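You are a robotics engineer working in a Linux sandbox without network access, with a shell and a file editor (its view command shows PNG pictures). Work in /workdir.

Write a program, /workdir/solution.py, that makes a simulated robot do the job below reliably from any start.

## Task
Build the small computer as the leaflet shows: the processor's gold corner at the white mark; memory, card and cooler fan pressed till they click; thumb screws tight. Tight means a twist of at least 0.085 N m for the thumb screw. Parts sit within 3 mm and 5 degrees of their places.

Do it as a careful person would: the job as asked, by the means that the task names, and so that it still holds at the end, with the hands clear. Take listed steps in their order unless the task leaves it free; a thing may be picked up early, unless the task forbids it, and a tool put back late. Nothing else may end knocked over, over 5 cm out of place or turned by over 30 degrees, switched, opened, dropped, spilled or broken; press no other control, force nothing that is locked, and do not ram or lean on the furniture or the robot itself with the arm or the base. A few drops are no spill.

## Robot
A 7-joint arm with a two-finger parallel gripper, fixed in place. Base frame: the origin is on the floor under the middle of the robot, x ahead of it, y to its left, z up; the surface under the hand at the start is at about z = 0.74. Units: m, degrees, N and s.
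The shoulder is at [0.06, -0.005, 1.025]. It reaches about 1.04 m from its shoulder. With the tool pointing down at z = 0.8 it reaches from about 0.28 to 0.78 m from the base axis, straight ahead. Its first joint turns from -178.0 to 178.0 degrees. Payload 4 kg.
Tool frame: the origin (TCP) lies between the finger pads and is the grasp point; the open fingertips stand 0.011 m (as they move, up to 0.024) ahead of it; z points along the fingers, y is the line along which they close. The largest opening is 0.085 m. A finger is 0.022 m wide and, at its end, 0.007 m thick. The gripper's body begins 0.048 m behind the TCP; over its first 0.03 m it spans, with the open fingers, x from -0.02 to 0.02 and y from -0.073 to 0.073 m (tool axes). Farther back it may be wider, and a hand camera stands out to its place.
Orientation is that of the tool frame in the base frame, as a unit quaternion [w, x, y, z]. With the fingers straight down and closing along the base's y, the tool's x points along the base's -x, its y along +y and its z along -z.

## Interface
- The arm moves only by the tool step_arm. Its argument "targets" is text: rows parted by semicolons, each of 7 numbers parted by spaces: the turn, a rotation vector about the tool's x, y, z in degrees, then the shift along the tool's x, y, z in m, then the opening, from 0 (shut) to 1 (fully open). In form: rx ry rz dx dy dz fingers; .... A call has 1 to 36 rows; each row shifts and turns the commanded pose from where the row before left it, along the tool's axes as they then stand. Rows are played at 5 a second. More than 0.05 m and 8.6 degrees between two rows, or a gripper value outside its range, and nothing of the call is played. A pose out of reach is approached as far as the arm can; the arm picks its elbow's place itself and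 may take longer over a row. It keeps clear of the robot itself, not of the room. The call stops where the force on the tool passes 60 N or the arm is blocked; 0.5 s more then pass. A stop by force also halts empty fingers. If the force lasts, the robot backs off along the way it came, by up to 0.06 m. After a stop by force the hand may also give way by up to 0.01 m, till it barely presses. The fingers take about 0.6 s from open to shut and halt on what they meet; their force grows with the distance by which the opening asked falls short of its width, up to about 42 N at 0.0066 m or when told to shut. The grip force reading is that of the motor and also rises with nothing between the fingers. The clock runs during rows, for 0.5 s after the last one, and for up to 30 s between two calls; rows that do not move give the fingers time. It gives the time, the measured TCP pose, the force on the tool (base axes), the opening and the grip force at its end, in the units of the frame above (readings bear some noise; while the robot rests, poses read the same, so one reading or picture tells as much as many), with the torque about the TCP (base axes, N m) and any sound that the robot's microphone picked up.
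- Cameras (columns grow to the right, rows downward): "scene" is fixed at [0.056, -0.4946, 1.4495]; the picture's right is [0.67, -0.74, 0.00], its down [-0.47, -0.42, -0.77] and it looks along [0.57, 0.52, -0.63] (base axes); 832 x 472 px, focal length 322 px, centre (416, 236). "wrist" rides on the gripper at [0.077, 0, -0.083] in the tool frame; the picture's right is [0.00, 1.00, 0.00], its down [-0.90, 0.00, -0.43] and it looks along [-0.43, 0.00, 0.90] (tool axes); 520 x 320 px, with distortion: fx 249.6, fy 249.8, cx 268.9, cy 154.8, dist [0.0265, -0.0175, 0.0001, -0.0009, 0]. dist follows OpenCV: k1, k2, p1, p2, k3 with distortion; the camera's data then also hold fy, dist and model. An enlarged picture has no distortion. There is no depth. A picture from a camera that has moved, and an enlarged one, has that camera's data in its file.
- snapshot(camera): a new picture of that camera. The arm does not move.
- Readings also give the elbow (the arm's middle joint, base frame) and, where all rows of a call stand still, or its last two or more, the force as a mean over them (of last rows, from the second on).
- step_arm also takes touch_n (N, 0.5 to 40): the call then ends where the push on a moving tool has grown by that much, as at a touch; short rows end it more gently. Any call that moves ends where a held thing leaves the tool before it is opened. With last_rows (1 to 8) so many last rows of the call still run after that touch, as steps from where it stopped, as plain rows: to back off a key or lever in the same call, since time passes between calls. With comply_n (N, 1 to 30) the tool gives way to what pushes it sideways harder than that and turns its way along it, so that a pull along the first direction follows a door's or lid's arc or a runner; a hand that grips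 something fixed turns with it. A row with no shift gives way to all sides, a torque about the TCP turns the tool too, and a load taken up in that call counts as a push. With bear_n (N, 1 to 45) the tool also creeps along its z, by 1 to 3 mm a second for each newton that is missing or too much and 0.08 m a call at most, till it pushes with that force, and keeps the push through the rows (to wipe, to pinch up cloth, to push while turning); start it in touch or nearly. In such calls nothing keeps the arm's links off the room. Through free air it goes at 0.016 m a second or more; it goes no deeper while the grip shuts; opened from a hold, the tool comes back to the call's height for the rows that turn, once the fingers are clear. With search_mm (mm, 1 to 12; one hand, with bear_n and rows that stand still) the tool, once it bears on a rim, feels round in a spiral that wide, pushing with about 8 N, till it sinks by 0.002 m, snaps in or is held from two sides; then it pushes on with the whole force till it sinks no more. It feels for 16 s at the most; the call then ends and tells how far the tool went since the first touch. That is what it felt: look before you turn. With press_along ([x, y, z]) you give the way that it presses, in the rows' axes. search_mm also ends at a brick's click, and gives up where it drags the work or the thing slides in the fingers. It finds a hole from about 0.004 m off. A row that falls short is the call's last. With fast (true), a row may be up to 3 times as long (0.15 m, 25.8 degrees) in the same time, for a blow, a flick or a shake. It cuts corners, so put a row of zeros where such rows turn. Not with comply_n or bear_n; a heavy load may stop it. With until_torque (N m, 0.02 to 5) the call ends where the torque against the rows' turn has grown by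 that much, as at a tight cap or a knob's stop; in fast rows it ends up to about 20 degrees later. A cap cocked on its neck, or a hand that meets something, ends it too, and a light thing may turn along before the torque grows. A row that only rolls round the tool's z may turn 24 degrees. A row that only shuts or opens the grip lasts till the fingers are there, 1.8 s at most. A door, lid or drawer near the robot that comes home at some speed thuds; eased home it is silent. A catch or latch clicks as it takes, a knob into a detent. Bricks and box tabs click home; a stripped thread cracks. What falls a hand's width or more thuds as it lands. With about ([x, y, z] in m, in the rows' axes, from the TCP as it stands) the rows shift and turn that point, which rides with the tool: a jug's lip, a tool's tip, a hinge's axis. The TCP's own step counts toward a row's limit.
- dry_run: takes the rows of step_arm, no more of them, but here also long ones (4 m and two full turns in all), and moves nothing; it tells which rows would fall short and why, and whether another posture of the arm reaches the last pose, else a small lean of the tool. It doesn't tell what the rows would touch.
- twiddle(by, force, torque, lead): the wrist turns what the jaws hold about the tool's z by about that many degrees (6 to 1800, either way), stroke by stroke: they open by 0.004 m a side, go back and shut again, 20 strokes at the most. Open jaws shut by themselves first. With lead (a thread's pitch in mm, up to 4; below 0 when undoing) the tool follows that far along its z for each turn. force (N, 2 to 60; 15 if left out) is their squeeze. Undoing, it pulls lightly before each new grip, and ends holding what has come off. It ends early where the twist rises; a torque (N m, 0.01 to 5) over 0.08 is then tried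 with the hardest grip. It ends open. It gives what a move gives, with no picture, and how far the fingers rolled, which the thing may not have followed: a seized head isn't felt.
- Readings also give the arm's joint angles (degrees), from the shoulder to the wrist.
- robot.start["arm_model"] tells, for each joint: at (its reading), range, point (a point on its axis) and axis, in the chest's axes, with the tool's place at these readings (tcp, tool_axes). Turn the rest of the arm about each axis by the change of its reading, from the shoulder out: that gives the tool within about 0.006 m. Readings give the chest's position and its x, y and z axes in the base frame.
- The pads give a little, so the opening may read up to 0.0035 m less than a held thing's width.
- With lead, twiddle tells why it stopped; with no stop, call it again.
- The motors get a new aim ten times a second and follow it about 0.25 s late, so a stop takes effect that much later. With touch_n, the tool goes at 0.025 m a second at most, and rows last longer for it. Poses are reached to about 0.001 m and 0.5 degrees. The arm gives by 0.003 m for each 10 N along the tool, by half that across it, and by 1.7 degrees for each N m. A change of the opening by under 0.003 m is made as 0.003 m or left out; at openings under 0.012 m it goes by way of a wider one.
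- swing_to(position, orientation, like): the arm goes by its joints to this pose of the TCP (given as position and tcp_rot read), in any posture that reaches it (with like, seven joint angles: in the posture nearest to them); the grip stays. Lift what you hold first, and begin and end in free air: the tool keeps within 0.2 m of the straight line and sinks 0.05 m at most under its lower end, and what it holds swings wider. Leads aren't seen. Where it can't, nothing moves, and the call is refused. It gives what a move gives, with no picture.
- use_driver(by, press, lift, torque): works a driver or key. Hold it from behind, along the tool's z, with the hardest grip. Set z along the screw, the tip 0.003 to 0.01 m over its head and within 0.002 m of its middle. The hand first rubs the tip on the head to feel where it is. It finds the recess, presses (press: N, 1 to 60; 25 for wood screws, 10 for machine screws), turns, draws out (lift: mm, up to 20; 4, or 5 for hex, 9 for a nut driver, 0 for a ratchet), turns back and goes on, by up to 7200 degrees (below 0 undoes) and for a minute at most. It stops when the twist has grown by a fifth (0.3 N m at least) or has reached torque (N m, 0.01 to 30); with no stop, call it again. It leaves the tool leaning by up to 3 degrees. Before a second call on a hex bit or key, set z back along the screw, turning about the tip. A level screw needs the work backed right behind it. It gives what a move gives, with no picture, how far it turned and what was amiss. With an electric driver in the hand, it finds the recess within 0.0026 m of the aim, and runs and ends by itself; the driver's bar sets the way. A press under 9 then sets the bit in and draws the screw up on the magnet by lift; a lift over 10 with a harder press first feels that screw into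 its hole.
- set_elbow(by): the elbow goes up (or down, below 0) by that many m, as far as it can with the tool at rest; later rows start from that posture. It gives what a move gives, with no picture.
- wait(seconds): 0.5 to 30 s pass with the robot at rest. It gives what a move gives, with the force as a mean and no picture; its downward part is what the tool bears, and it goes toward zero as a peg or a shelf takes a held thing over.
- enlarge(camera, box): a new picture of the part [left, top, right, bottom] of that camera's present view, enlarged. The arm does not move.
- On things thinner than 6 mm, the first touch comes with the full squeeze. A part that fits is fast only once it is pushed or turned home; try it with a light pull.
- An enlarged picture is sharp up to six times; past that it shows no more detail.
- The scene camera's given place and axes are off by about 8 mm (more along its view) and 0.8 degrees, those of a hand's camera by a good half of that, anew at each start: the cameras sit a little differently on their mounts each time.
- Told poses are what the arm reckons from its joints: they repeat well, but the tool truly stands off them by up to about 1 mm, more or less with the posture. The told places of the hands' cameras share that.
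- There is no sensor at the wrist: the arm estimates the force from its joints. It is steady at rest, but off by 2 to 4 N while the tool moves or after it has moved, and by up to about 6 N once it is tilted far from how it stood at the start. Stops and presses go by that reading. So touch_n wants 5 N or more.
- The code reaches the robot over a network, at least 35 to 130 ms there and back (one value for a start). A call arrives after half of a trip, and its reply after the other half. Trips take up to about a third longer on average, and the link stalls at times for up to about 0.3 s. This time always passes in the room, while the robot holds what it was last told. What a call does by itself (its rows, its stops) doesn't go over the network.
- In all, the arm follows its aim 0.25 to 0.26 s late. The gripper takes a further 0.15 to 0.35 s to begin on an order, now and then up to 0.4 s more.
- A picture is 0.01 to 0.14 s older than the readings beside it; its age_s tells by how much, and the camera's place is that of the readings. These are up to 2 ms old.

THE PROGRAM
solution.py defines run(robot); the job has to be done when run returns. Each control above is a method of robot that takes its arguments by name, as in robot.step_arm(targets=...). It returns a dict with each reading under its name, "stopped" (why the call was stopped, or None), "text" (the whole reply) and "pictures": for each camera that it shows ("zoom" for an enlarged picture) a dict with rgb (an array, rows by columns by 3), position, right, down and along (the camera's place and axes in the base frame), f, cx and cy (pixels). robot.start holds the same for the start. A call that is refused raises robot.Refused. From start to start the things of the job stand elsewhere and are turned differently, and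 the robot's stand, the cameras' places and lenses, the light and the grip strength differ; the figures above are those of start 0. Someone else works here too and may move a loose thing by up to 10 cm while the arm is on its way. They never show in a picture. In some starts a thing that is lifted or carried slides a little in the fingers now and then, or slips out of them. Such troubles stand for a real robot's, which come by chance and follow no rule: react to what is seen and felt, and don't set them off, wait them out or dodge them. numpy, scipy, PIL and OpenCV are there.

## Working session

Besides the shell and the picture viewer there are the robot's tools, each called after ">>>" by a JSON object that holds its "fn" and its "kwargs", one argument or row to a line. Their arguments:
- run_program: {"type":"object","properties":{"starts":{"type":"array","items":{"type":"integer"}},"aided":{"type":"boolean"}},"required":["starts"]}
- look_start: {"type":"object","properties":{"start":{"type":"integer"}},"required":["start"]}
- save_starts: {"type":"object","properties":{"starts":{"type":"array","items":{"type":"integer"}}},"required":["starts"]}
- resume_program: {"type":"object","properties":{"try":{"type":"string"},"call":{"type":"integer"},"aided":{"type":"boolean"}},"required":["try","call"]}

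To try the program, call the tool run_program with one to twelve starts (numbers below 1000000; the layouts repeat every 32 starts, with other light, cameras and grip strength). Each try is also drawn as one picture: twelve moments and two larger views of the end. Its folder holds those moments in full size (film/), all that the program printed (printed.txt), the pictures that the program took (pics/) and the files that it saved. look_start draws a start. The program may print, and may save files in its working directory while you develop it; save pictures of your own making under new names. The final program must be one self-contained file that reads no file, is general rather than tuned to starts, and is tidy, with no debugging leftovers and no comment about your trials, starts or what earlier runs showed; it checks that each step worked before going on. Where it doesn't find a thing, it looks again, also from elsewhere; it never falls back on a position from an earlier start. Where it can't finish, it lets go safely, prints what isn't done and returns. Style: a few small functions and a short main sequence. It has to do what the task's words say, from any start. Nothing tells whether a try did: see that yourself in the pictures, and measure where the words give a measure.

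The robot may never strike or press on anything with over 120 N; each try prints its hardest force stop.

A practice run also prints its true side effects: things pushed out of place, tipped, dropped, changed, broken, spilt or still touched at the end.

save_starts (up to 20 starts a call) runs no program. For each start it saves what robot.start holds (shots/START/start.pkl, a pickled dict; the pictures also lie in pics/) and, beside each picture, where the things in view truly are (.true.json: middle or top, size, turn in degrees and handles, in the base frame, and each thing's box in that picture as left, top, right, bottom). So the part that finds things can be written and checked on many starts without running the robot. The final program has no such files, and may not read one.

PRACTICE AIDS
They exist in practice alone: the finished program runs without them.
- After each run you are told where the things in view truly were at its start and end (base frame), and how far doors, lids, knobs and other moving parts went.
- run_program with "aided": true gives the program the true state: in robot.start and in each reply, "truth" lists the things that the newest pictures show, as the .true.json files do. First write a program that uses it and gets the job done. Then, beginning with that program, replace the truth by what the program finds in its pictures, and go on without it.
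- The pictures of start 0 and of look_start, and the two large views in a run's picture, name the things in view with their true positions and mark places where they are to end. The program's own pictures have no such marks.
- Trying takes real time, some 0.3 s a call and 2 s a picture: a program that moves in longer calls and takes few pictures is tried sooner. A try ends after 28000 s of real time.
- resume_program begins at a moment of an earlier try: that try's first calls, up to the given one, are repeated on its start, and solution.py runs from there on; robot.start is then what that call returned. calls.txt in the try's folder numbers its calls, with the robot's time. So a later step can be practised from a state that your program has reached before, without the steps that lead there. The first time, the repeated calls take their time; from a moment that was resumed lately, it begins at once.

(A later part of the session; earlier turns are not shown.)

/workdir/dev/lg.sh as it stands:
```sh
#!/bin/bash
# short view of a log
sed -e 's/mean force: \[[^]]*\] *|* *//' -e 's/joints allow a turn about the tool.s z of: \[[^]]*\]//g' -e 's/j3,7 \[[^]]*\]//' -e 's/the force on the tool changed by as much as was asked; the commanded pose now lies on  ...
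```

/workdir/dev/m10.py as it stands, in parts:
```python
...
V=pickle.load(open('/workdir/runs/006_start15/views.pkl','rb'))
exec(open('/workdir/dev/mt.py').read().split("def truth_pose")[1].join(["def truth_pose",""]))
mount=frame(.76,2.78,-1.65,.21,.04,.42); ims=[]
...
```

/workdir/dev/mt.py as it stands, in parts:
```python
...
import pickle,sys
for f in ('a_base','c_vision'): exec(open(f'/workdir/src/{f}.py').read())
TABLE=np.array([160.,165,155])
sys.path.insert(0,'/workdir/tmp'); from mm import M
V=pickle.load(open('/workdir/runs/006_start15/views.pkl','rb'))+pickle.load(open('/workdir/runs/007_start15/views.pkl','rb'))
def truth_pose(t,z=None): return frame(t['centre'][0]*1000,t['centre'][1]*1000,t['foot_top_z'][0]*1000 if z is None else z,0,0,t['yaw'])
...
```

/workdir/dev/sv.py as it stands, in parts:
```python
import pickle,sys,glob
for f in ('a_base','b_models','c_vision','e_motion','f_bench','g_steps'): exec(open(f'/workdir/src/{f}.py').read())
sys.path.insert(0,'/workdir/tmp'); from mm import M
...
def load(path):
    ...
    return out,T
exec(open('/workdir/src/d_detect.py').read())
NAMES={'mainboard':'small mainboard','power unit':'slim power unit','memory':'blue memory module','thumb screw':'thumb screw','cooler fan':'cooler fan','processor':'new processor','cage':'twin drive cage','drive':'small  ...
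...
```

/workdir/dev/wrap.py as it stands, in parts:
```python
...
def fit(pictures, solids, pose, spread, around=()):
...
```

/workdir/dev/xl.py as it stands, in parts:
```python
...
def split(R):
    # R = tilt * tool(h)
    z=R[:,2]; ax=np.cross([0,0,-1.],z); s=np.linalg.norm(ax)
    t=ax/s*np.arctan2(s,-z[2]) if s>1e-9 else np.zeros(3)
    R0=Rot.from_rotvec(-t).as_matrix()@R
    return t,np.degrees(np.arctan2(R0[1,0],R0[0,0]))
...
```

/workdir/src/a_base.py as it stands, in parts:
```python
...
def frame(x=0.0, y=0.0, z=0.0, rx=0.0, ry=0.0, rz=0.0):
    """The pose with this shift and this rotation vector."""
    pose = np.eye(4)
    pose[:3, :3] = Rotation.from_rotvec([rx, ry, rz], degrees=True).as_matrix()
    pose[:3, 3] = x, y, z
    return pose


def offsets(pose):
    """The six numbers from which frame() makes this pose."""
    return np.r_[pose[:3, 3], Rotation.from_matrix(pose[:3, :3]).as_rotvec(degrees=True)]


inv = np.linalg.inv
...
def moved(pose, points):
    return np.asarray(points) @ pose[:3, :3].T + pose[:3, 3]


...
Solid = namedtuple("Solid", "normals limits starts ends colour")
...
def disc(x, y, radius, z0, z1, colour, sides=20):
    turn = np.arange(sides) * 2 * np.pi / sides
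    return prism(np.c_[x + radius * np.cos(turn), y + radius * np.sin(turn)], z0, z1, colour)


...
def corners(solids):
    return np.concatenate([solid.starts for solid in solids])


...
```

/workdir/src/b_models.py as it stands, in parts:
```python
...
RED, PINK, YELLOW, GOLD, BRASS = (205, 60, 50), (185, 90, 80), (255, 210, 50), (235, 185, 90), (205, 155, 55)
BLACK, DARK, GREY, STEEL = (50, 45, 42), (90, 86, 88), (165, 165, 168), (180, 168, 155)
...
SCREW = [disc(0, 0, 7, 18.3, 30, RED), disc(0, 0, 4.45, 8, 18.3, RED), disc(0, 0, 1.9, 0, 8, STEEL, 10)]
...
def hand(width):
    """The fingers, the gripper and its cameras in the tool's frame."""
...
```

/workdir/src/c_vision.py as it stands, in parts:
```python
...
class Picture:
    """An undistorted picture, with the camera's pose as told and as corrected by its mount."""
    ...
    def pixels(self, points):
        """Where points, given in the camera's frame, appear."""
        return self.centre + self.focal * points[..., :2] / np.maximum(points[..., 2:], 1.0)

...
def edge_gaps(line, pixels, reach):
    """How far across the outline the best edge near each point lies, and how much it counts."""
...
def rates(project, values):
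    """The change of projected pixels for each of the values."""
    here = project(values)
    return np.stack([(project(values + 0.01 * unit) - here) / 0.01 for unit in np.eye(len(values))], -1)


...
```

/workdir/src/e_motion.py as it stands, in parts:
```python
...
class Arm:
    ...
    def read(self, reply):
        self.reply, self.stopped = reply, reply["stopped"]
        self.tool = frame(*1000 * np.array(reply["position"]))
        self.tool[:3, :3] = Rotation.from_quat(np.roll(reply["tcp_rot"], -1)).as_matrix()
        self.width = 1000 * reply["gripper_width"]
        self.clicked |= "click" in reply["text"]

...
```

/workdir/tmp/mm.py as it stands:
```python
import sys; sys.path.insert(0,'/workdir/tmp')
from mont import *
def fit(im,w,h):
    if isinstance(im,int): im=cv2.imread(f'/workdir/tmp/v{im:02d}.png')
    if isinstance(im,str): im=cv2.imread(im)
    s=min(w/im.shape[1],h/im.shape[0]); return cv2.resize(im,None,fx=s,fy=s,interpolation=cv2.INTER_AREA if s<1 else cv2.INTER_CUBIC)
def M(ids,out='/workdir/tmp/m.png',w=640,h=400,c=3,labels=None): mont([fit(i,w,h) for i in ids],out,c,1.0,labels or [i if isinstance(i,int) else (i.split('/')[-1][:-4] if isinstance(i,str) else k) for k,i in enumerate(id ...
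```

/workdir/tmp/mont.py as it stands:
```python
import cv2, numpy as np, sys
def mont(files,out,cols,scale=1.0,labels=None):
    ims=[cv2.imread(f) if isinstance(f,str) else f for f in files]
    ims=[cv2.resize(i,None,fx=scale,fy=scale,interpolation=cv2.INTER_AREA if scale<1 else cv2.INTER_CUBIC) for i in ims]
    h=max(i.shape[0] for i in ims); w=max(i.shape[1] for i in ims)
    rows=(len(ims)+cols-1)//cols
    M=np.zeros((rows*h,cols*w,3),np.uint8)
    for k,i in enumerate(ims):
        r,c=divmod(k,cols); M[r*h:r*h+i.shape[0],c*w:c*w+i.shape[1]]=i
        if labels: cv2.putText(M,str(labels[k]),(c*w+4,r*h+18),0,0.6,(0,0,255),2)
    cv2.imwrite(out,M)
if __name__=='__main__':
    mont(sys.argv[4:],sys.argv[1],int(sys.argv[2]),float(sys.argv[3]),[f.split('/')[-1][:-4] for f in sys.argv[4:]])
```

```bash
cd /workdir; dev/lg.sh 013_start1/ >/dev/null 2>&1; sed -i 's#runs/\$1\*/log.txt#runs/$1/log.txt#' dev/lg.sh; for s in 1 5; do dev/lg.sh 013_start$s 170 | grep -e survey -e lot -e mount | awk '/survey/{printf "%s ", $(NF-2); next}{print}' ; dev/lg.sh 013_start$s 170 | sed -n '/== step 0/,/Traceback/p' | grep -v -e '<install<' -e 'shift<pick' -e 'grip<place' -e 'shift<place<install 7'; done; dev/lg.sh 013_start15 | grep -e measure_held
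```

```text
0.4 0.29 0.39 0.29 0.72 0.28 0.73 0.83 0.87 0.82 0.8 0.67 0.34 0.31 0.17 0.23 0.3 0.74 0.75 0.72 0.78 0.76 mount [ 3.61 -2.22 1.69 0.33 -0.35 0.04] case [396.99 407.12 747.97 0. 0. -45.05] leaflet [ 89.57 225.82 -8. -0. 0. -0.78]
 lot mainboard [168.97 642.13 -41.57]
 lot power unit [474.95 23.95 40.59]
 lot memory [527.21 115.3 -60.93]
 lot thumb screw [278.44 293.59 -42.97]
 lot cooler fan [-22.74 545.58 -98.15]
 lot processor [189.01 368.25 -19.43]
 lot cage [572.91 280.25 -22.38]
 lot drive [702.51 135.12 -52.43]
 lot card [381.27 193.23 -39.73]
 lot heatsink [118.42 463.87 -43.36]
 lot case fan [ 825.04 221.94 -139.62]
== step 0 mainboard after call 42 cpu 16
 fit#42 inspect d [ 0.25 0.24 0. 0. 0. -0.02] m 0.79 cpu 0.4
 fit#43 inspect d [-0.28 -2.96 0. 0. -0. -0.17] m 0.28 cpu 0.4
 colour_error 0.0855
 colour_error 0.2079
 plan [-38. -8. 28.57 -0. -0. -0. 90. ] (24, 36, 0) cpu 0.1
 fit#44 pick d [-0.1 -0.27 0.59 0.06 -0.01 -0.01] m 0.66 cpu 0.5
 c53 85s go<pick<install 7 {'touch_n': 8} [135.2 661.4 786.2] F [-0.3, 0.5, 1.1] M [-0.05, -0.09, -0.03] w 36.4 g 0.0 
 c59 92s grip<pick<install 3 [135.9 661.3 784.9] F [-1.3, -0.9, -0.1] M [0.24, -0.3, -0.19] w 23.9 g 42.9 
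 fit#45 measure_held d [ 0.21 0.15 -0.17 0.06 0.04 0.06] m 0.62 cpu 0.3
 fit#46 measure_held d [ 0.16 0.16 -0. -0. 0. 0. ] m 0.61 cpu 0.3
 fit#47 measure_case d [ 1.36 -0.06 -0.31 -0. -0. -0.22] m 0.66 cpu 0.1
 c69 108s shift<place<install 12 {'touch_n': 7} [324.4 482.8 786.9] F [-0.6, 2.0, -1.8] M [-0.05, 0.07, -0.09] w 23.9 g 42.9 STOP stopped in row 12: TOUCH | stopped in ro
depth [-0.27 -0.01 0.87 0.01 -0.12 0.23]
 fit#48 measure_case d [-1.67 0.31 0.95 0. 0. 0.23] m 0.73 cpu 0.2
 fit#49 place d [ 0.72 -0.19 0.12 0.07 -0.01 0.1 ] m 0.62 cpu 0.4
result [ 0.72 -0.19 0.12 0.07 -0.01 0.1 ] 0.62
== step 1 thumb screw after call 74 cpu 20
 fit#50 inspect d [-0.29 -0.27 0. 0. 0. 0.06] m 0.86 cpu 0.2
 colour_error 0.0202
 plan [-0. 0. 45.96 -0. -0. -0. 90. ] (14, 26, 30) cpu 0.1
 fit#51 pick d [ 0.2 -0.37 -0.18 0.13 -0.03 1.3 ] m 0.71 cpu 0.1
 c81 127s go<pick<install 7 {'touch_n': 8} [308.1 264.1 795.7] F [0.0, -0.4, 1.2] M [0.12, -0.17, -0.02] w 26.5 g 0.0 
 c83 130s grip<pick<install 3 [309. 264.5 793.6] F [0.7, 0.8, 0.8] M [-0.04, 0.1, -0.05] w 14.0 g 43.3 
 fit#52 measure_held d [-1.27 0.49 1.45 0.42 0.18 0.94] m 0.42 cpu 0.1
 fit#53 measure_held d [ 0. 0.2 -0. 0. 0. -0. ] m 0.37 cpu 0.1
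 fit#54 measure_case d [ 0.46 0.05 -0.08 0. -0. 0.02] m 0.69 cpu 0.4
 c94 146s shift<place<install 12 {'touch_n': 7} [247.3 461.6 799.7] F [-0.8, 0.5, 0.5] M [-0.05, -0.27, -0.06] w 14.0 g 42.2 STOP stopped in row 10: TOUCH | stopped in ro
depth [ 0.57 -0.23 3.77 0.12 -0.05 30.1 ]
 c95 208s twiddle 1 {'by': 1800, 'force': 15, 'torque': 0.1, 'lead': 1.0} [248. 462.8 797.9] F [-0.3, 0.0, -0.9] M [-0.11, -0.04, -0.22] w 21.6 g 0.0 fingers rolled: 930.
turned [ 0.11 1.35 1.97 -0.14 0.03 -179.97]
 c96 280s twiddle 1 {'by': 1800, 'force': 15, 'torque': 0.1, 'lead': 1.0} [247.3 462.3 796.4] F [0.2, -0.4, -1.5] M [0.1, -0.27, -0.06] w 21.6 g 0.1 fingers rolled: 900.0
turned [ 0.02 1.08 0.47 0.06 -1.16 179.66]
 c97 319s twiddle 1 {'by': 1800, 'force': 15, 'torque': 0.1, 'lead': 1.0} [247.1 461.9 795.1] F [-2.1, 0.9, -1.5] M [0.12, -0.38, -0.21] w 21.2 g 0.1 STOP the twist at th
turned [ -0.6 0.49 -0.82 -0.31 1.12 -110.1 ]
 fit#55 measure_case d [-0.4 0.16 0.61 -0. 0. -0.03] m 0.74 cpu 0.3
 fit#56 place d [ 0.25 -0.23 -1.48 -0.69 -0.53 -1.63] m 0.67 cpu 0.1
result [ 0.25 -0.23 -1.48 -0.69 -0.53 -1.63] 0.67
== step 2 thumb screw after call 102 cpu 23
 fit#57 inspect d [ 0.05 -0.06 -0. 0. 0. 0. ] m 0.86 cpu 0.1
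 colour_error 0.0128
 plan [-0. 0. 45.96 -0. -0. -0. 90. ] (14, 26, 0) cpu 0.1
 fit#58 pick d [ 0.08 -0.66 -0.28 0.09 0.05 2.37] m 0.65 cpu 0.1
 c113 344s go<pick<install 7 {'touch_n': 8} [277.6 292.1 795.5] F [0.1, 1.0, 0.5] M [-0.05, -0.17, 0.05] w 26.5 g 0.1 
 c119 351s grip<pick<install 3 [278.3 292.4 794.5] F [-0.9, 1.0, -0.3] M [-0.13, -0.13, 0.04] w 14.0 g 42.8 
 fit#59 measure_held d [-0.46 0.97 1.37 1.58 0.73 0.09] m 0.41 cpu 0.1
 fit#60 measure_held d [ 0.61 -0.03 -0. 0. 0. 0. ] m 0.36 cpu 0.1
 fit#61 measure_case d [-0.01 -0.07 -0.35 0. 0. 0.04] m 0.72 cpu 0.3
 c130 367s shift<place<install 12 {'touch_n': 7} [441.5 437.9 800.5] F [0.2, 1.2, -0.1] M [-0.09, -0.05, 0.03] w 14.0 g 42.7 STOP stopped in row 10: TOUCH | stopped in ro
depth [-0.15 -0.35 3.61 -0.1 0.5 0.21]
 c131 429s twiddle 1 {'by': 1800, 'force': 15, 'torque': 0.1, 'lead': 1.0} [442.3 438.4 798.9] F [-1.5, -0.7, -0.8] M [0.18, -0.29, -0.07] w 20.3 g 0.2 fingers rolled: 91
turned [ 0.93 -0.25 2. 1.64 0.15 169.62]
 c132 499s twiddle 1 {'by': 1800, 'force': 15, 'torque': 0.1, 'lead': 1.0} [441.9 438.6 796.6] F [-0.1, -0.7, 0.9] M [0.13, -0.1, -0.06] w 21.2 g 0.1 fingers rolled: 890.
turned [ 0.62 -0.08 -0.31 1.65 -0.39 178.5 ]
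 c133 538s twiddle 1 {'by': 1800, 'force': 15, 'torque': 0.1, 'lead': 1.0} [441.7 438.7 795.8] F [-0.2, 0.7, 0.3] M [0.08, -0.22, -0.05] w 21.2 g 0.0 STOP the twist at th
turned [ 0.65 1.23 -1.09 -0.07 1.15 -108.57]
 fit#62 measure_case d [ 0.07 0.17 -0.1 0. 0. -0.13] m 0.72 cpu 0.4
 fit#63 place d [ 0.37 -0.12 -0.37 -0.39 -0.94 -0.4 ] m 0.69 cpu 0.1
result [ 0.37 -0.12 -0.37 -0.39 -0.94 -0.4 ] 0.69
== step 3 processor after call 138 cpu 25
 fit#64 inspect d [-0.58 0.42 0. 0. -0. -0.22] m 0.65 cpu 0.2
 fit#65 inspect d [ 0.46 0.57 0. 0. -0. -0.24] m 0.47 cpu 0.2
 fit#66 inspect d [ 0.58 -0.43 0. -0. 0. -0.24] m 0.62 cpu 0.2
 fit#67 inspect d [-0.46 -0.57 0. -0. 0. -0.24] m 0.47 cpu 0.2
 colour_error 0.0687
 colour_error 0.1007
 colour_error 0.0894
 colour_error 0.1005
 plan [ -0. -0. 25.72 0. -0. 0. 180. ] (30.8, 42.8, 0) cpu 0.1
 fit#68 pick d [ 1.24 -0.31 -0.2 0.04 0.05 -0.01] m 0.67 cpu 0.2
 c149 567s go<pick<install 7 {'touch_n': 8} [189.5 368.1 781.9] F [0.3, 0.5, 0.5] M [0.04, -0.07, -0.29] w 42.5 g 0.0 
 c155 574s grip<pick<install 3 [189.7 369.7 782.1] F [-1.1, 0.8, 4.7] M [-0.12, -0.29, -0.17] w 0.0 g 32.5 
Traceback (most recent call last):
0.18 0.74 0.19 0.74 0.18 0.44 0.75 0.86 0.82 0.78 0.83 0.54 0.23 0.25 0.21 0.03 0.24 0.75 0.72 0.71 0.74 0.75 mount [-0.08 3.84 -8.08 0.08 -0.37 -0.16] case [468.48 337.1 748.09 0. 0. -45.06] leaflet [-43.62 322.24 -8. -0. 0. -3. ]
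 lot mainboard [293.05 600.74 -48.75]
 lot power unit [622.05 174.8 -45.27]
 lot memory [530.44 33.99 -74.85]
 lot thumb screw [358.72 231.51 -51.67]
 lot cooler fan [152.96 519.56 -20.39]
 lot processor [239.76 267.99 -41.64]
 lot cage [684.52 128.14 -35.32]
 lot drive [761.16 87.08 -46.36]
 lot card [437.46 131.96 -46.82]
 lot heatsink [222.73 447.03 114.33]
 lot case fan [667.3 -89.14 132.79]
== step 0 mainboard after call 42 cpu 16
 fit#42 inspect d [-0.02 -0.41 0. 0. 0. -0.05] m 0.8 cpu 0.4
 fit#43 inspect d [-0.13 -0.25 -0. 0. -0. -0.03] m 0.28 cpu 0.4
 colour_error 0.0817
 colour_error 0.2157
 plan [-38. -8. 28.57 -0. -0. -0. 90. ] (24, 36, 0) cpu 0.1
 fit#44 pick d [ 0.28 -0.01 0.58 0.07 0.02 -0.03] m 0.63 cpu 0.5
 c52 81s go<pick<install 7 {'touch_n': 8} [262.7 623.6 787.2] F [-0.3, 1.2, 2.2] M [-0.14, -0.03, 0.12] w 36.4 g 0.0 
 c57 87s grip<pick<install 3 [261.5 623.1 785. ] F [-0.5, -2.5, 2.7] M [0.08, -0.18, -0.12] w 24.1 g 49.5 
 fit#45 measure_held d [-0.44 0.21 0.07 0.03 -0.21 0.13] m 0.64 cpu 0.3
 fit#46 measure_held d [-0.57 0.28 0. 0. -0. 0. ] m 0.6 cpu 0.3
 fit#47 measure_case d [ 0.44 -0.84 -0.58 -0. -0. -0.02] m 0.75 cpu 0.1
 c68 104s shift<place<install 12 {'touch_n': 7} [394.2 412.9 786.9] F [-1.3, -0.6, 4.9] M [-0.07, 0.18, 0.22] w 24.1 g 49.7 
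depth [-0.52 0.21 1.19 0.32 0.04 0.21]
 fit#48 measure_case d [-1.02 0.76 1.04 0. 0. 0. ] m 0.7 cpu 0.2
 fit#49 place d [ 0.76 -0.88 0.31 0.07 0.08 0.07] m 0.61 cpu 0.4
result [ 0.76 -0.88 0.31 0.07 0.08 0.07] 0.61
== step 1 thumb screw after call 73 cpu 20
 fit#50 inspect d [ 0.02 -0.06 0. 0. 0. 0.01] m 0.73 cpu 0.2
 colour_error 0.0345
 plan [-0. 0. 45.96 -0. -0. -0. 90. ] (14, 26, 0) cpu 0.1
 fit#51 pick d [ 0.29 -0.39 -0.24 0.13 -0.04 1.61] m 0.72 cpu 0.1
 c84 128s go<pick<install 7 {'touch_n': 8} [357.9 230.8 794.8] F [1.1, -1.1, 0.7] M [0.09, 0.11, -0.02] w 26.3 g 0.1 
 c88 133s grip<pick<install 3 [358.6 230.9 794. ] F [2.2, -1.6, 0.5] M [0.17, 0.3, -0.03] w 14.0 g 49.1 
 fit#52 measure_held d [-1.66 0.22 1.5 1.27 0.86 0.94] m 0.43 cpu 0.1
 fit#53 measure_held d [-0.27 -0.53 -0. 0. 0. -0. ] m 0.4 cpu 0.1
 fit#54 measure_case d [ 0.42 -0.31 -0.14 -0. -0. -0. ] m 0.72 cpu 0.3
 c99 148s shift<place<install 12 {'touch_n': 7} [317.4 391.7 800.3] F [0.8, 1.1, 0.4] M [-0.14, 0.32, 0.01] w 14.0 g 49.4 STOP stopped in row 7: TOUCH | stopped in row 7:
depth [-0.73 -1.2 4.14 -0.49 -0.04 -0.18]
 c100 210s twiddle 1 {'by': 1800, 'force': 15, 'torque': 0.1, 'lead': 1.0} [317.7 391.4 799.6] F [0.2, -1.1, 1.4] M [0.07, -0.09, -0.04] w 21.2 g 0.0 fingers rolled: 920.
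turned [ 0.55 -0.2 3.43 0.67 -0.41 159.04]
 c101 281s twiddle 1 {'by': 1800, 'force': 15, 'torque': 0.1, 'lead': 1.0} [317.6 391.6 797.8] F [-0.2, 0.2, -0.1] M [-0.14, -0.08, 0.07] w 21.2 g 0.1 fingers rolled: 900
turned [ 0.79 0.24 1.64 -0. -1.18 158.91]
 c102 319s twiddle 1 {'by': 1800, 'force': 15, 'torque': 0.1, 'lead': 1.0} [317.2 391.1 798.5] F [2.6, -0.3, -0.9] M [-0.04, 0.29, 0.07] w 20.5 g 0.1 STOP the twist at th
turned [ 0.07 0.33 2.35 0.54 1.07 -117.49]
 fit#55 measure_case d [-0.54 -0.27 0.66 -0. -0. 0.12] m 0.71 cpu 0.3
 fit#56 place d [ 0.42 -0.31 -1.32 -0.54 -0.96 -0.43] m 0.76 cpu 0.1
result [ 0.42 -0.31 -1.32 -0.54 -0.96 -0.43] 0.76
== step 2 thumb screw after call 107 cpu 23
 fit#57 inspect d [ 0.07 -0.08 0. 0. 0. 0. ] m 0.69 cpu 0.2
 colour_error 0.0323
 plan [-0. 0. 45.96 -0. -0. -0. 90. ] (14, 26, 0) cpu 0.1
 fit#58 pick d [ 0.03 -0.5 -0.11 0.05 -0.07 1.87] m 0.7 cpu 0.1
 c118 344s go<pick<install 7 {'touch_n': 8} [332.1 263.6 796. ] F [2.0, -0.7, 1.6] M [0.05, 0.21, 0.28] w 26.3 g 0.1 
 c124 352s grip<pick<install 3 [331.2 264.8 793.8] F [-1.0, -0.8, 0.4] M [0.05, -0.21, 0.05] w 14.0 g 49.8 
 fit#59 measure_held d [-1.02 -1.33 0.24 -0.18 0.35 -0.49] m 0.44 cpu 0.1
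 fit#60 measure_held d [-0.73 -1.26 -0. -0. 0. -0. ] m 0.44 cpu 0.1
 fit#61 measure_case d [ 0.21 0.82 -0.64 0. -0. -0.02] m 0.72 cpu 0.3
 c135 366s shift<place<install 12 {'touch_n': 7} [513. 370.1 803.6] F [-0.1, -2.1, 1.2] M [0.46, 0.0, 0.09] w 14.0 g 50.1 STOP stopped in row 6: TOUCH | stopped in row 6:
depth [-0.13 0.35 7.75 -0.27 -0.19 -0.28]
searched [-0.3 -2.96 3.05 1.33 -0.23 -0.12]
 c137 440s twiddle 1 {'by': 1800, 'force': 15, 'torque': 0.1, 'lead': 1.0} [511.9 368.7 796.6] F [-0.1, 1.4, 1.0] M [-0.31, 0.04, 0.11] w 21.2 g 0.1 fingers rolled: 920.0
turned [ 1.07 0.66 0.78 -1.62 -1.59 159.27]
 c138 511s twiddle 1 {'by': 1800, 'force': 15, 'torque': 0.1, 'lead': 1.0} [511. 368.6 795.2] F [1.3, 1.9, -0.1] M [-0.24, 0.04, 0.01] w 21.2 g 0.2 fingers rolled: 900.0 
turned [ 0.71 -0.4 -0.63 -2.09 -1.04 159.05]
 c139 551s twiddle 1 {'by': 1800, 'force': 15, 'torque': 0.1, 'lead': 1.0} [511.2 369.3 794.3] F [2.8, -0.1, 1.1] M [-0.03, 0.4, 0.09] w 21.2 g 0.2 STOP the twist at the 
turned [ 0.07 -0.11 -1.54 2.41 -0.89 -108.43]
 fit#62 measure_case d [-0.16 -0.49 -0.43 0. 0. -0.11] m 0.68 cpu 0.4
 fit#63 place d [ 0.21 -0.19 0.16 0.03 -0.25 0.16] m 0.77 cpu 0.1
result [ 0.21 -0.19 0.16 0.03 -0.25 0.16] 0.77
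== step 3 processor after call 144 cpu 25
 fit#64 inspect d [-0.07 0.25 0. 0. 0. -0.79] m 0.63 cpu 0.2
 fit#65 inspect d [ 0.3 0.07 0. 0. 0. -0.79] m 0.43 cpu 0.2
 fit#66 inspect d [ 0.08 -0.25 0. -0. -0. -0.79] m 0.58 cpu 0.2
 fit#67 inspect d [-0.29 -0.08 0. 0. -0. -0.79] m 0.43 cpu 0.2
 colour_error 0.0752
 colour_error 0.1034
 colour_error 0.0929
 colour_error 0.1029
 plan [ -0. -0. 25.72 0. -0. 0. 180. ] (30.8, 42.8, 0) cpu 0.1
 fit#68 pick d [-0. -0.2 -0.14 0.04 0.13 -0.09] m 0.64 cpu 0.2
 c155 580s go<pick<install 7 {'touch_n': 8} [239.1 268. 781.5] F [0.5, 0.8, 0.5] M [-0.09, 0.07, 0.14] w 43.2 g 0.1 
 c161 587s grip<pick<install 3 [240.2 268.6 782.2] F [2.3, -1.2, 8.2] M [0.09, 0.06, 0.02] w 0.0 g 40.2 
Traceback (most recent call last):
```

```bash
cd /workdir && for r in 013_start1 013_start5; do grep -B8 'w 0.0 g' runs/$r/log.txt | cut -c1-130; done; grep -B5 -A1 'w 30.3 g 41.8' runs/012_start15/log.txt | cut -c1-130 | head -8; python -c "
import sys; sys.path.insert(0,'tmp')
from mm import M
M(['runs/013_start1/fits/068.jpg','runs/012_start15/fits/012.jpg','runs/012_start15/fits/013.jpg','runs/012_start15/fits/015.jpg','runs/013_start1/film/11_574s.png' if 0 else __import__('glob').glob('runs/013_start1/film/11*')[0],'runs/013_start5/fits/060.jpg'])
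"
```

```text
  c147 564s go<move<align 3  [190.3 368.5 804.6] F [-1.1, 1.3, -0.9] M [0.07, -0.2, -0.09] w 42.5 g 0.0 j3,7 [-17.8, 72.3]  mean f
  c148 565s go<move<align 3  [189.6 368.  804.5] F [0.0, 0.2, -0.7] M [-0.02, -0.11, -0.18] w 42.5 g 0.0 j3,7 [-18.6, 73.5]  mean 
  c149 567s go<pick<install 7 {'touch_n': 8} [189.5 368.1 781.9] F [0.3, 0.5, 0.5] M [0.04, -0.07, -0.29] w 42.5 g 0.0 j3,7 [-16.1
  c150 568s go<move<align 3  [189.9 367.8 779.4] F [-0.1, 0.7, 0.2] M [-0.13, -0.17, -0.06] w 42.5 g 0.0 j3,7 [-16.3, 71.2]  mean 
  c151 569s go<move<align 3  [189.8 367.9 779.4] F [-0.5, -1.1, -0.8] M [0.33, -0.28, -0.04] w 42.5 g 0.0 j3,7 [-16.0, 70.6]  mean
  c152 570s go<move<align 3  [189.8 368.2 779.4] F [-0.1, 1.0, -0.7] M [-0.06, -0.28, -0.05] w 42.5 g 0.0 j3,7 [-15.8, 70.6]  mean
  c153 571s go<move<align 3  [189.5 368.  779.5] F [-1.0, 0.9, 0.9] M [0.02, -0.23, 0.02] w 42.5 g 0.1 j3,7 [-16.2, 70.8]  mean fo
  c154 573s go<move<align 3  [189.6 368.7 779.6] F [-1.1, 0.4, -1.6] M [0.06, -0.38, 0.07] w 42.5 g 0.1 j3,7 [-16.6, 71.4]  mean f
  c155 574s grip<pick<install 3  [189.7 369.7 782.1] F [-1.1, 0.8, 4.7] M [-0.12, -0.29, -0.17] w 0.0 g 32.5 j3,7 [-16.7, 71.4]  m
  c153 576s go<move<align 3  [239.7 267.8 804.6] F [1.3, 0.5, 0.6] M [-0.12, 0.29, 0.12] w 43.2 g 0.2 j3,7 [-6.0, 74.8]  mean forc
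  c154 578s go<move<align 3  [239.7 267.8 804.8] F [1.3, 1.3, 1.0] M [-0.24, 0.26, 0.15] w 43.2 g 0.0 j3,7 [-6.2, 75.0]  mean forc
  c155 580s go<pick<install 7 {'touch_n': 8} [239.1 268.  781.5] F [0.5, 0.8, 0.5] M [-0.09, 0.07, 0.14] w 43.2 g 0.1 j3,7 [-5.2, 
  c156 581s go<move<align 3  [240.  267.9 779.4] F [2.2, 0.4, 2.1] M [-0.04, 0.25, 0.02] w 43.2 g 0.1 j3,7 [-4.9, 73.8]  mean forc
  c157 582s go<move<align 3  [240.  267.9 779.5] F [1.8, 0.6, 1.7] M [-0.09, 0.26, 0.02] w 43.2 g 0.0 j3,7 [-5.1, 74.0]  mean forc
  c158 583s go<move<align 3  [239.1 268.2 780.7] F [1.0, 0.0, 1.6] M [0.05, 0.2, -0.08] w 43.2 g 0.1 j3,7 [-5.2, 73.9]  mean force
  c159 584s go<move<align 3  [240.1 267.9 779.6] F [0.8, 0.1, 1.8] M [0.02, 0.2, -0.12] w 43.2 g 0.1 j3,7 [-5.7, 74.5]  mean force
  c160 585s go<move<align 3  [240.  267.9 779.7] F [1.3, -0.3, 0.4] M [0.06, 0.19, -0.1] w 43.2 g 0.1 j3,7 [-5.0, 73.8]  mean forc
  c161 587s grip<pick<install 3  [240.2 268.6 782.2] F [2.3, -1.2, 8.2] M [0.09, 0.06, 0.02] w 0.0 g 40.2 j3,7 [-5.0, 73.7]  mean 
  c154 411s go<move<align 3  [178.3 385.  804.5] F [-0.1, -1.7, 0.2] M [0.1, -0.11, 0.21] w 42.5 g 0.0 j3,7 [-17.1, 72.1]  mean fo
  c155 413s go<pick<install 7 {'touch_n': 8} [177.6 384.4 782.1] F [1.1, -0.1, 0.9] M [-0.11, 0.1, 0.26] w 42.5 g 0.0 j3,7 [-14.6,
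  c156 414s go<move<align 3  [177.7 384.4 780.2] F [0.8, 0.6, 1.6] M [-0.21, 0.05, 0.28] w 42.5 g 0.0 j3,7 [-14.8, 71.8]  mean for
  c157 415s go<move<align 3  [177.9 384.6 780.2] F [0.7, 0.5, 1.5] M [-0.21, 0.02, 0.27] w 42.5 g 0.1 j3,7 [-14.6, 71.8]  mean for
  c158 416s go<move<align 3  [177.9 384.5 780.1] F [0.5, 0.5, 1.5] M [-0.22, 0.0, 0.27] w 42.5 g 0.1 j3,7 [-14.6, 71.8]  mean forc
  c159 418s grip<pick<install 3  [177.8 384.7 779.2] F [0.1, 0.6, 1.1] M [-0.22, -0.12, 0.25] w 30.3 g 41.8 j3,7 [-14.6, 71.7]  me
  c160 420s shift<pick<install 8  [178.1 384.8 804.9] F [0.5, 0.8, -1.3] M [-0.29, 0.01, 0.13] w 30.3 g 42.0 j3,7 [-16.5, 72.8]  j
```

View /workdir/tmp/m.png

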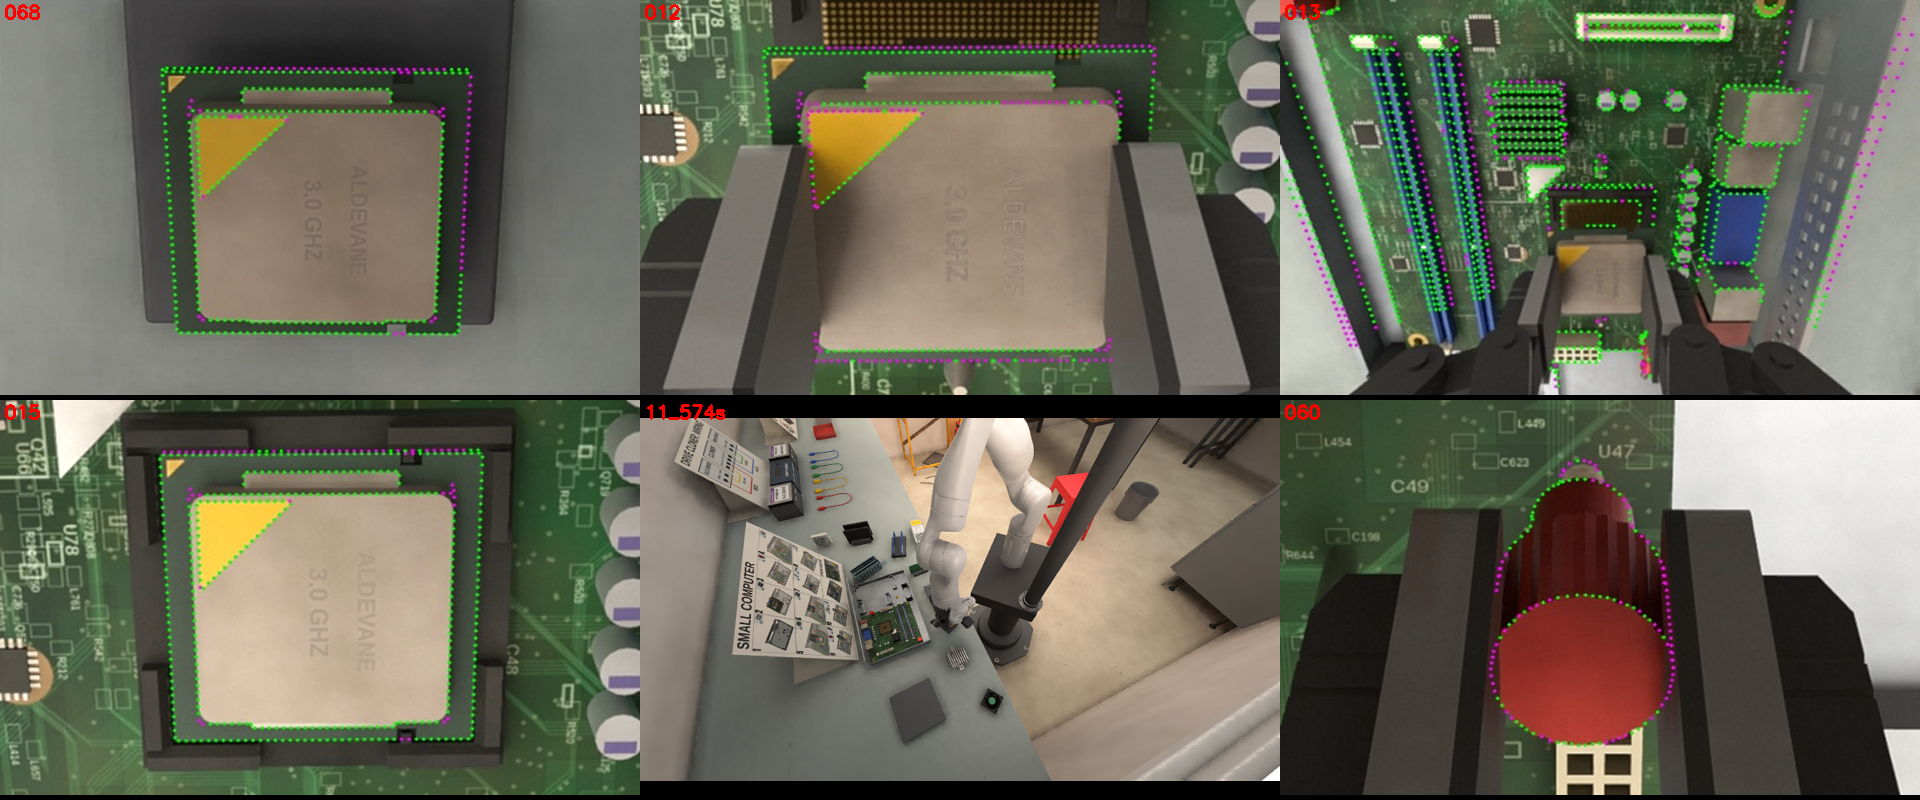

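```bash
cd /workdir && cat > dev/fp.py <<'E'
# load saved fits
import pickle,re,glob,sys,os
exec(open('/workdir/dev/mt.py').read().replace("V=pickle.load","V=0 and pickle.load").replace("+pickle.load(open('/workdir/runs/007_start15/views.pkl','rb'))",""))
for f in ('a_base','b_models','c_vision','d_detect'): exec(open(f'/workdir/src/{f}.py').read())
np.set_printoptions(suppress=True,linewidth=200,precision=2)
class F: pass
def loadfit(run,k):
    pk,S,pose,spread,around,q,m=pickle.load(open(f'/workdir/runs/{run}/fits/{k:03d}.pkl','rb'))
    un=lambda S:[Solid(*s) for s in S]
    p=Picture.__new__(Picture); p.__dict__.update(pk); p.rgb=p.rgb.astype(np.float32); p.blockers=[(un(S),w) for S,w in p.blockers]
    f=F(); f.pic,f.solids,f.pose,f.spread,f.around,f.q,f.m,f.run,f.k=p,un(S),pose,spread,[(un(S),w) for S,w in around],q,m,run,k
    return f
def listfits(run,who=None,kind=None):
    out=[];cur=None
    for l in open(f'/workdir/runs/{run}/log.txt'):
        m=re.match(r'== step (\d+) (.*) after',l)
        if m: cur=m.group(2)
        m=re.match(r' *fit#(\d+) (\w+)',l)
        if m and (who is None or m.group(2) in who) and (kind is None or cur==kind) and os.path.exists(f'/workdir/runs/{run}/fits/{int(m.group(1)):03d}.pkl'): out.append(int(m.group(1)))
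    return out
def rigid(A,B):
    a,b=A.mean(0),B.mean(0); U,_,Vt=np.linalg.svd((B-b).T@(A-a)); R=U@np.diag([1,1,np.linalg.det(U@Vt)])@Vt; T=np.eye(4); T[:3,:3]=R; T[:3,3]=b-R@a; return T
E
cat > tmp/s1.py <<'E'
exec(open('/workdir/dev/fp.py').read())
ims=[]
for run,k in (('013_start5',51),('013_start5',53),('013_start5',56),('013_start1',58),('013_start1',60),('013_start1',63)):
    f=loadfit(run,k); im=f.pic.rgb[...,::-1]; im=(255*(im/255)**0.7).astype(np.uint8)
    c=f.pic.pixels(moved(inv(f.pic.pose)@f.q,corners(f.solids))); m=(c.min(0)+c.max(0))/2; 
    x0=int(m[0]-100); ims.append(cv2.resize(im[30:310,x0:x0+200],None,fx=3,fy=3,interpolation=cv2.INTER_CUBIC))
M(ims,w=330,h=470,c=6)
E
python tmp/s1.py
```

```text
(no output)
```

View /workdir/tmp/m.png

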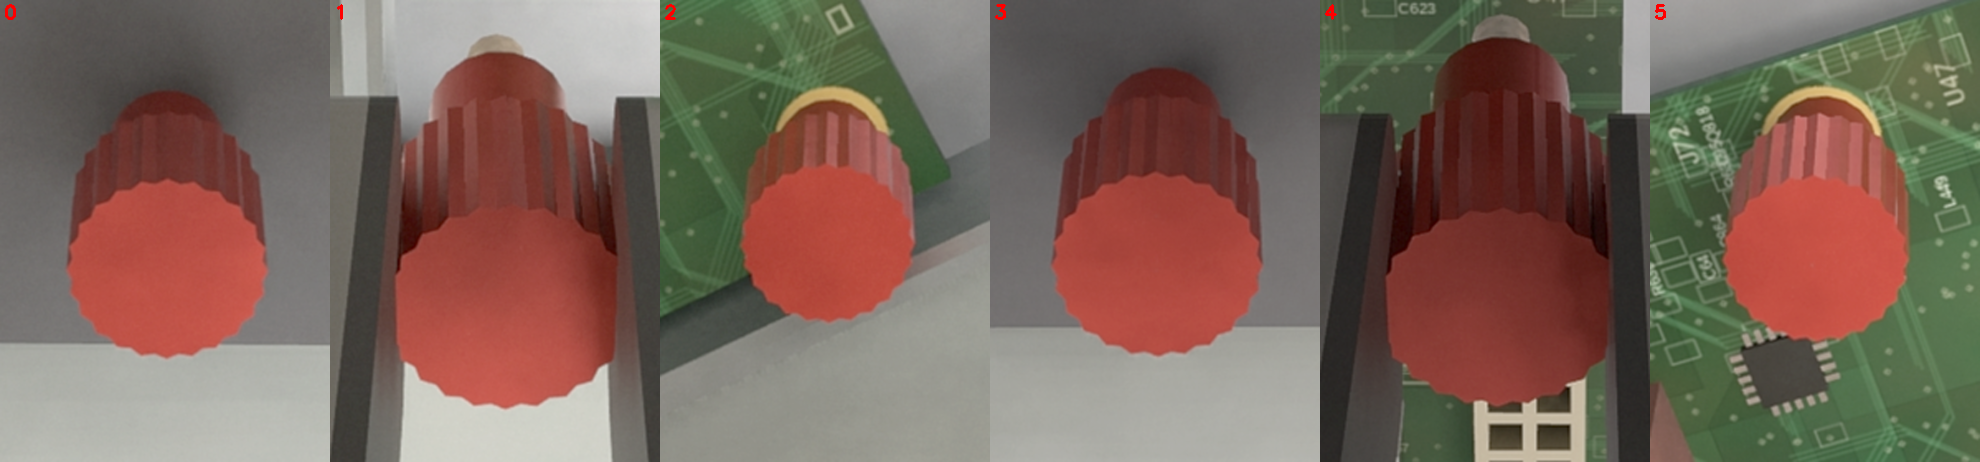

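```bash
cd /workdir && cat >> dev/fp.py <<'E'
def tune2(text,obs,rounds=(4,3,2,1.5),dimprior=1.0):
    """obs: (pic, pose, prior sd (6), around)"""
    names=[];vals=[]
    def sub(m):
        s=m.group(1)
        if '=' in s: n,v=s.split('=')
        elif re.match(r'^-?[\d.]+$',s): n,v='_%d'%len(names),s
        else: return 'P[%d]'%names.index(s)
        names.append(n); vals.append(float(v)); return 'P[%d]'%(len(names)-1)
    expr=re.sub(r'\{([^}]*)\}',sub,text); code=compile('('+expr+')','m','eval'); vals=np.array(vals); n=len(vals)
    build=lambda P: eval(code,dict(globals(),P=P))
    cat=lambda S:(np.concatenate([s.starts for s in S]),np.concatenate([s.ends for s in S]))
    S=build(vals); W=np.array([offsets(inv(q)@fit([p],S,q,np.array(sd)*np.where(np.array(sd)>.6,1.5,0),ar)[0]) for p,q,sd,ar in obs]); v0=vals.copy()
    for reach in rounds:
      S=build(vals); L=[outline2(p,S,q@frame(*w),ar,4) for (p,q,sd,ar),w in zip(obs,W)]
      for it in range(4):
        a,b=cat(build(vals)); D=[]
        for k in range(n):
            u=vals.copy(); u[k]+=.01; a2,b2=cat(build(u)); D.append(((a2-a)/.01,(b2-b)/.01))
        N=n+6*len(obs); H=np.zeros((N,N)); g=np.zeros(N); H[:n,:n]+=np.eye(n)/dimprior**2; g[:n]-=(vals-v0)/dimprior**2; ms=[]
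        for i,(l,e,s) in enumerate(L):
            pts=a[e]+(b-a)[e]*s[:,None]; view=inv(l.picture.pose)@obs[i][1]
            pr=lambda w,pts=pts: l.picture.pixels(moved(view@frame(*w),pts))
            uv=pr(W[i]); gap,wt=edge_gaps(l,uv,reach); J=np.zeros((len(e),N)); ms.append(wt.mean()); sl=slice(n+6*i,n+6*i+6)
            J[:,sl]=np.einsum('nij,ni->nj',rates(pr,W[i]),l.across)
            for k,(da,db) in enumerate(D): J[:,k]=((pr(W[i],pts+.01*(da[e]+(db-da)[e]*s[:,None]))-uv)/.01*l.across).sum(1)
            wt=wt*min(1,30/len(wt)); H+=J.T@(J*wt[:,None]); g+=J.T@(gap*wt)
            sd=np.maximum(obs[i][2],1e-3); H[sl,sl]+=np.diag(1/sd**2); g[sl]-=W[i]/sd**2
        d=np.linalg.solve(H,g); vals=vals+d[:n]; W=W+d[n:].reshape(-1,6)
    sd=np.sqrt(np.diag(np.linalg.inv(H)))[:n]
    print(re.sub(r'P\[(\d+)\]',lambda m:'%.2f%s'%(vals[int(m.group(1))],'?' if sd[int(m.group(1))]>.25 else ''),expr)); print('match',np.round(ms,2)); print('mean',W.mean(0),'sd',W.std(0))
    return build(vals),[o[1]@frame(*w) for o,w in zip(obs,W)]
E
cat > tmp/s2.py <<'E'
exec(open('/workdir/dev/fp.py').read())
obs=[]
for run in ('011_start15','012_start15','013_start1','013_start5','013_start15'):
    for k in listfits(run,('pick',),'thumb screw'):
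        f=loadfit(run,k); obs.append((f.pic,f.pose,np.array([1.5,1.5,.3,.05,.05,0]),f.around))
    for k in listfits(run,('place',),'thumb screw'):
        f=loadfit(run,k)
        if f.m>.5: obs.append((f.pic,f.pose,np.array([1.5,1.5,.3,.05,.05,0]),f.around))
    last=-9
    for k in listfits(run,('measure_held',),'thumb screw'):
        if k==last+1: continue
        last=k; f=loadfit(run,k); held=rigid(corners(SCREW),corners(f.solids)); f.pic.blockers=[(hand(12.8),f.pose)]
        held[1,3]=0
        obs.append((f.pic,f.pose@held,np.array([1.5,1.5,.3,.3,.3,0]),[]))
S,Q=tune2("[disc(0, 0, {6.8}, {h=18.3}, 30, RED), disc(0, 0, {4.45}, {n=8}, {h}, RED), disc(0, 0, {1.9}, {0.5}, {n}, STEEL, 10)]",obs)
for o,q in zip(obs,Q): print(offsets(inv(o[1])@q), offsets(inv(q)@fit([o[0]],S,q,[2,2,2,0,0,0],o[3])[0]))
E
python tmp/s2.py
```

```text
[disc(0, 0, 6.95, 18.14, 30, RED), disc(0, 0, 4.48, 7.85, 18.14, RED), disc(0, 0, 2.06, 1.02, 7.85, STEEL, 10)]
match [0.78 0.77 0.71 0.76 0.47 0.77 0.76 0.73 0.74 0.69 0.51 0.78 0.76 0.79 0.73 0.51 0.65 0.77 0.64]
mean [ 0.11 -0.38 -0.    0.   -0.    0.  ] sd [0.32 0.35 0.06 0.03 0.24 0.  ]
[ 0.14 -0.57  0.06  0.   -0.    0.  ] [-0.01  0.1   0.21  0.   -0.    0.  ]
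[ 0.82 -1.17 -0.02  0.   -0.    0.  ] [-0.01 -0.   -0.01  0.    0.    0.  ]
[ 0.18 -0.48 -0.04  0.01 -0.31 -0.  ] [ 0.   -0.04 -0.07  0.   -0.   -0.  ]
[ 0.12 -0.34  0.    0.    0.    0.  ] [-0.01 -0.04 -0.1   0.   -0.    0.  ]
[ 0.38 -0.67 -0.01  0.06 -0.54 -0.  ] [-0.12 -0.25 -0.36  0.   -0.    0.  ]
[ 0.18 -0.32  0.07  0.    0.    0.  ] [ 0.    0.16  0.27 -0.    0.    0.  ]
[ 0.1  -0.5   0.08  0.    0.    0.  ] [0.01 0.14 0.27 0.   0.   0.  ]
[ 0.4  -0.44 -0.05 -0.   -0.   -0.  ] [-0.07  0.09 -0.2  -0.   -0.   -0.  ]
[ 0.08 -0.02  0.04 -0.   -0.    0.  ] [ 0.11 -0.03  0.29 -0.    0.   -0.  ]
[-0.14 -0.04 -0.05  0.1   0.17 -0.  ] [-0.02 -0.11 -0.16  0.    0.   -0.  ]
[-0.55  0.66 -0.12 -0.07  0.65  0.  ] [ 0.1  -0.06 -0.08  0.    0.   -0.  ]
[ 0.31 -0.36  0.02  0.    0.   -0.  ] [ 0.01 -0.01 -0.02  0.    0.   -0.  ]
[ 0.01 -0.48  0.    0.    0.    0.  ] [ 0.   -0.1  -0.18  0.    0.    0.  ]
[ 0.41 -0.29 -0.08 -0.   -0.    0.  ] [-0.12  0.07 -0.35 -0.   -0.   -0.  ]
[ 0.07 -0.19  0.1   0.   -0.    0.  ] [ 0.37 -0.13  1.01  0.    0.    0.  ]
[-0.66 -0.4  -0.03 -0.05  0.44  0.  ] [ 0.01 -0.27 -0.46 -0.    0.    0.  ]
[-0.16 -0.76 -0.   -0.01 -0.16  0.  ] [-0.01 -0.04 -0.05  0.   -0.    0.  ]
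[ 0.1  -0.4   0.08  0.01 -0.    0.  ] [-0.    0.12  0.25  0.   -0.    0.  ]
[ 0.24 -0.51 -0.12 -0.03 -0.29  0.  ] [-0.01 -0.13 -0.2   0.   -0.    0.  ]
```

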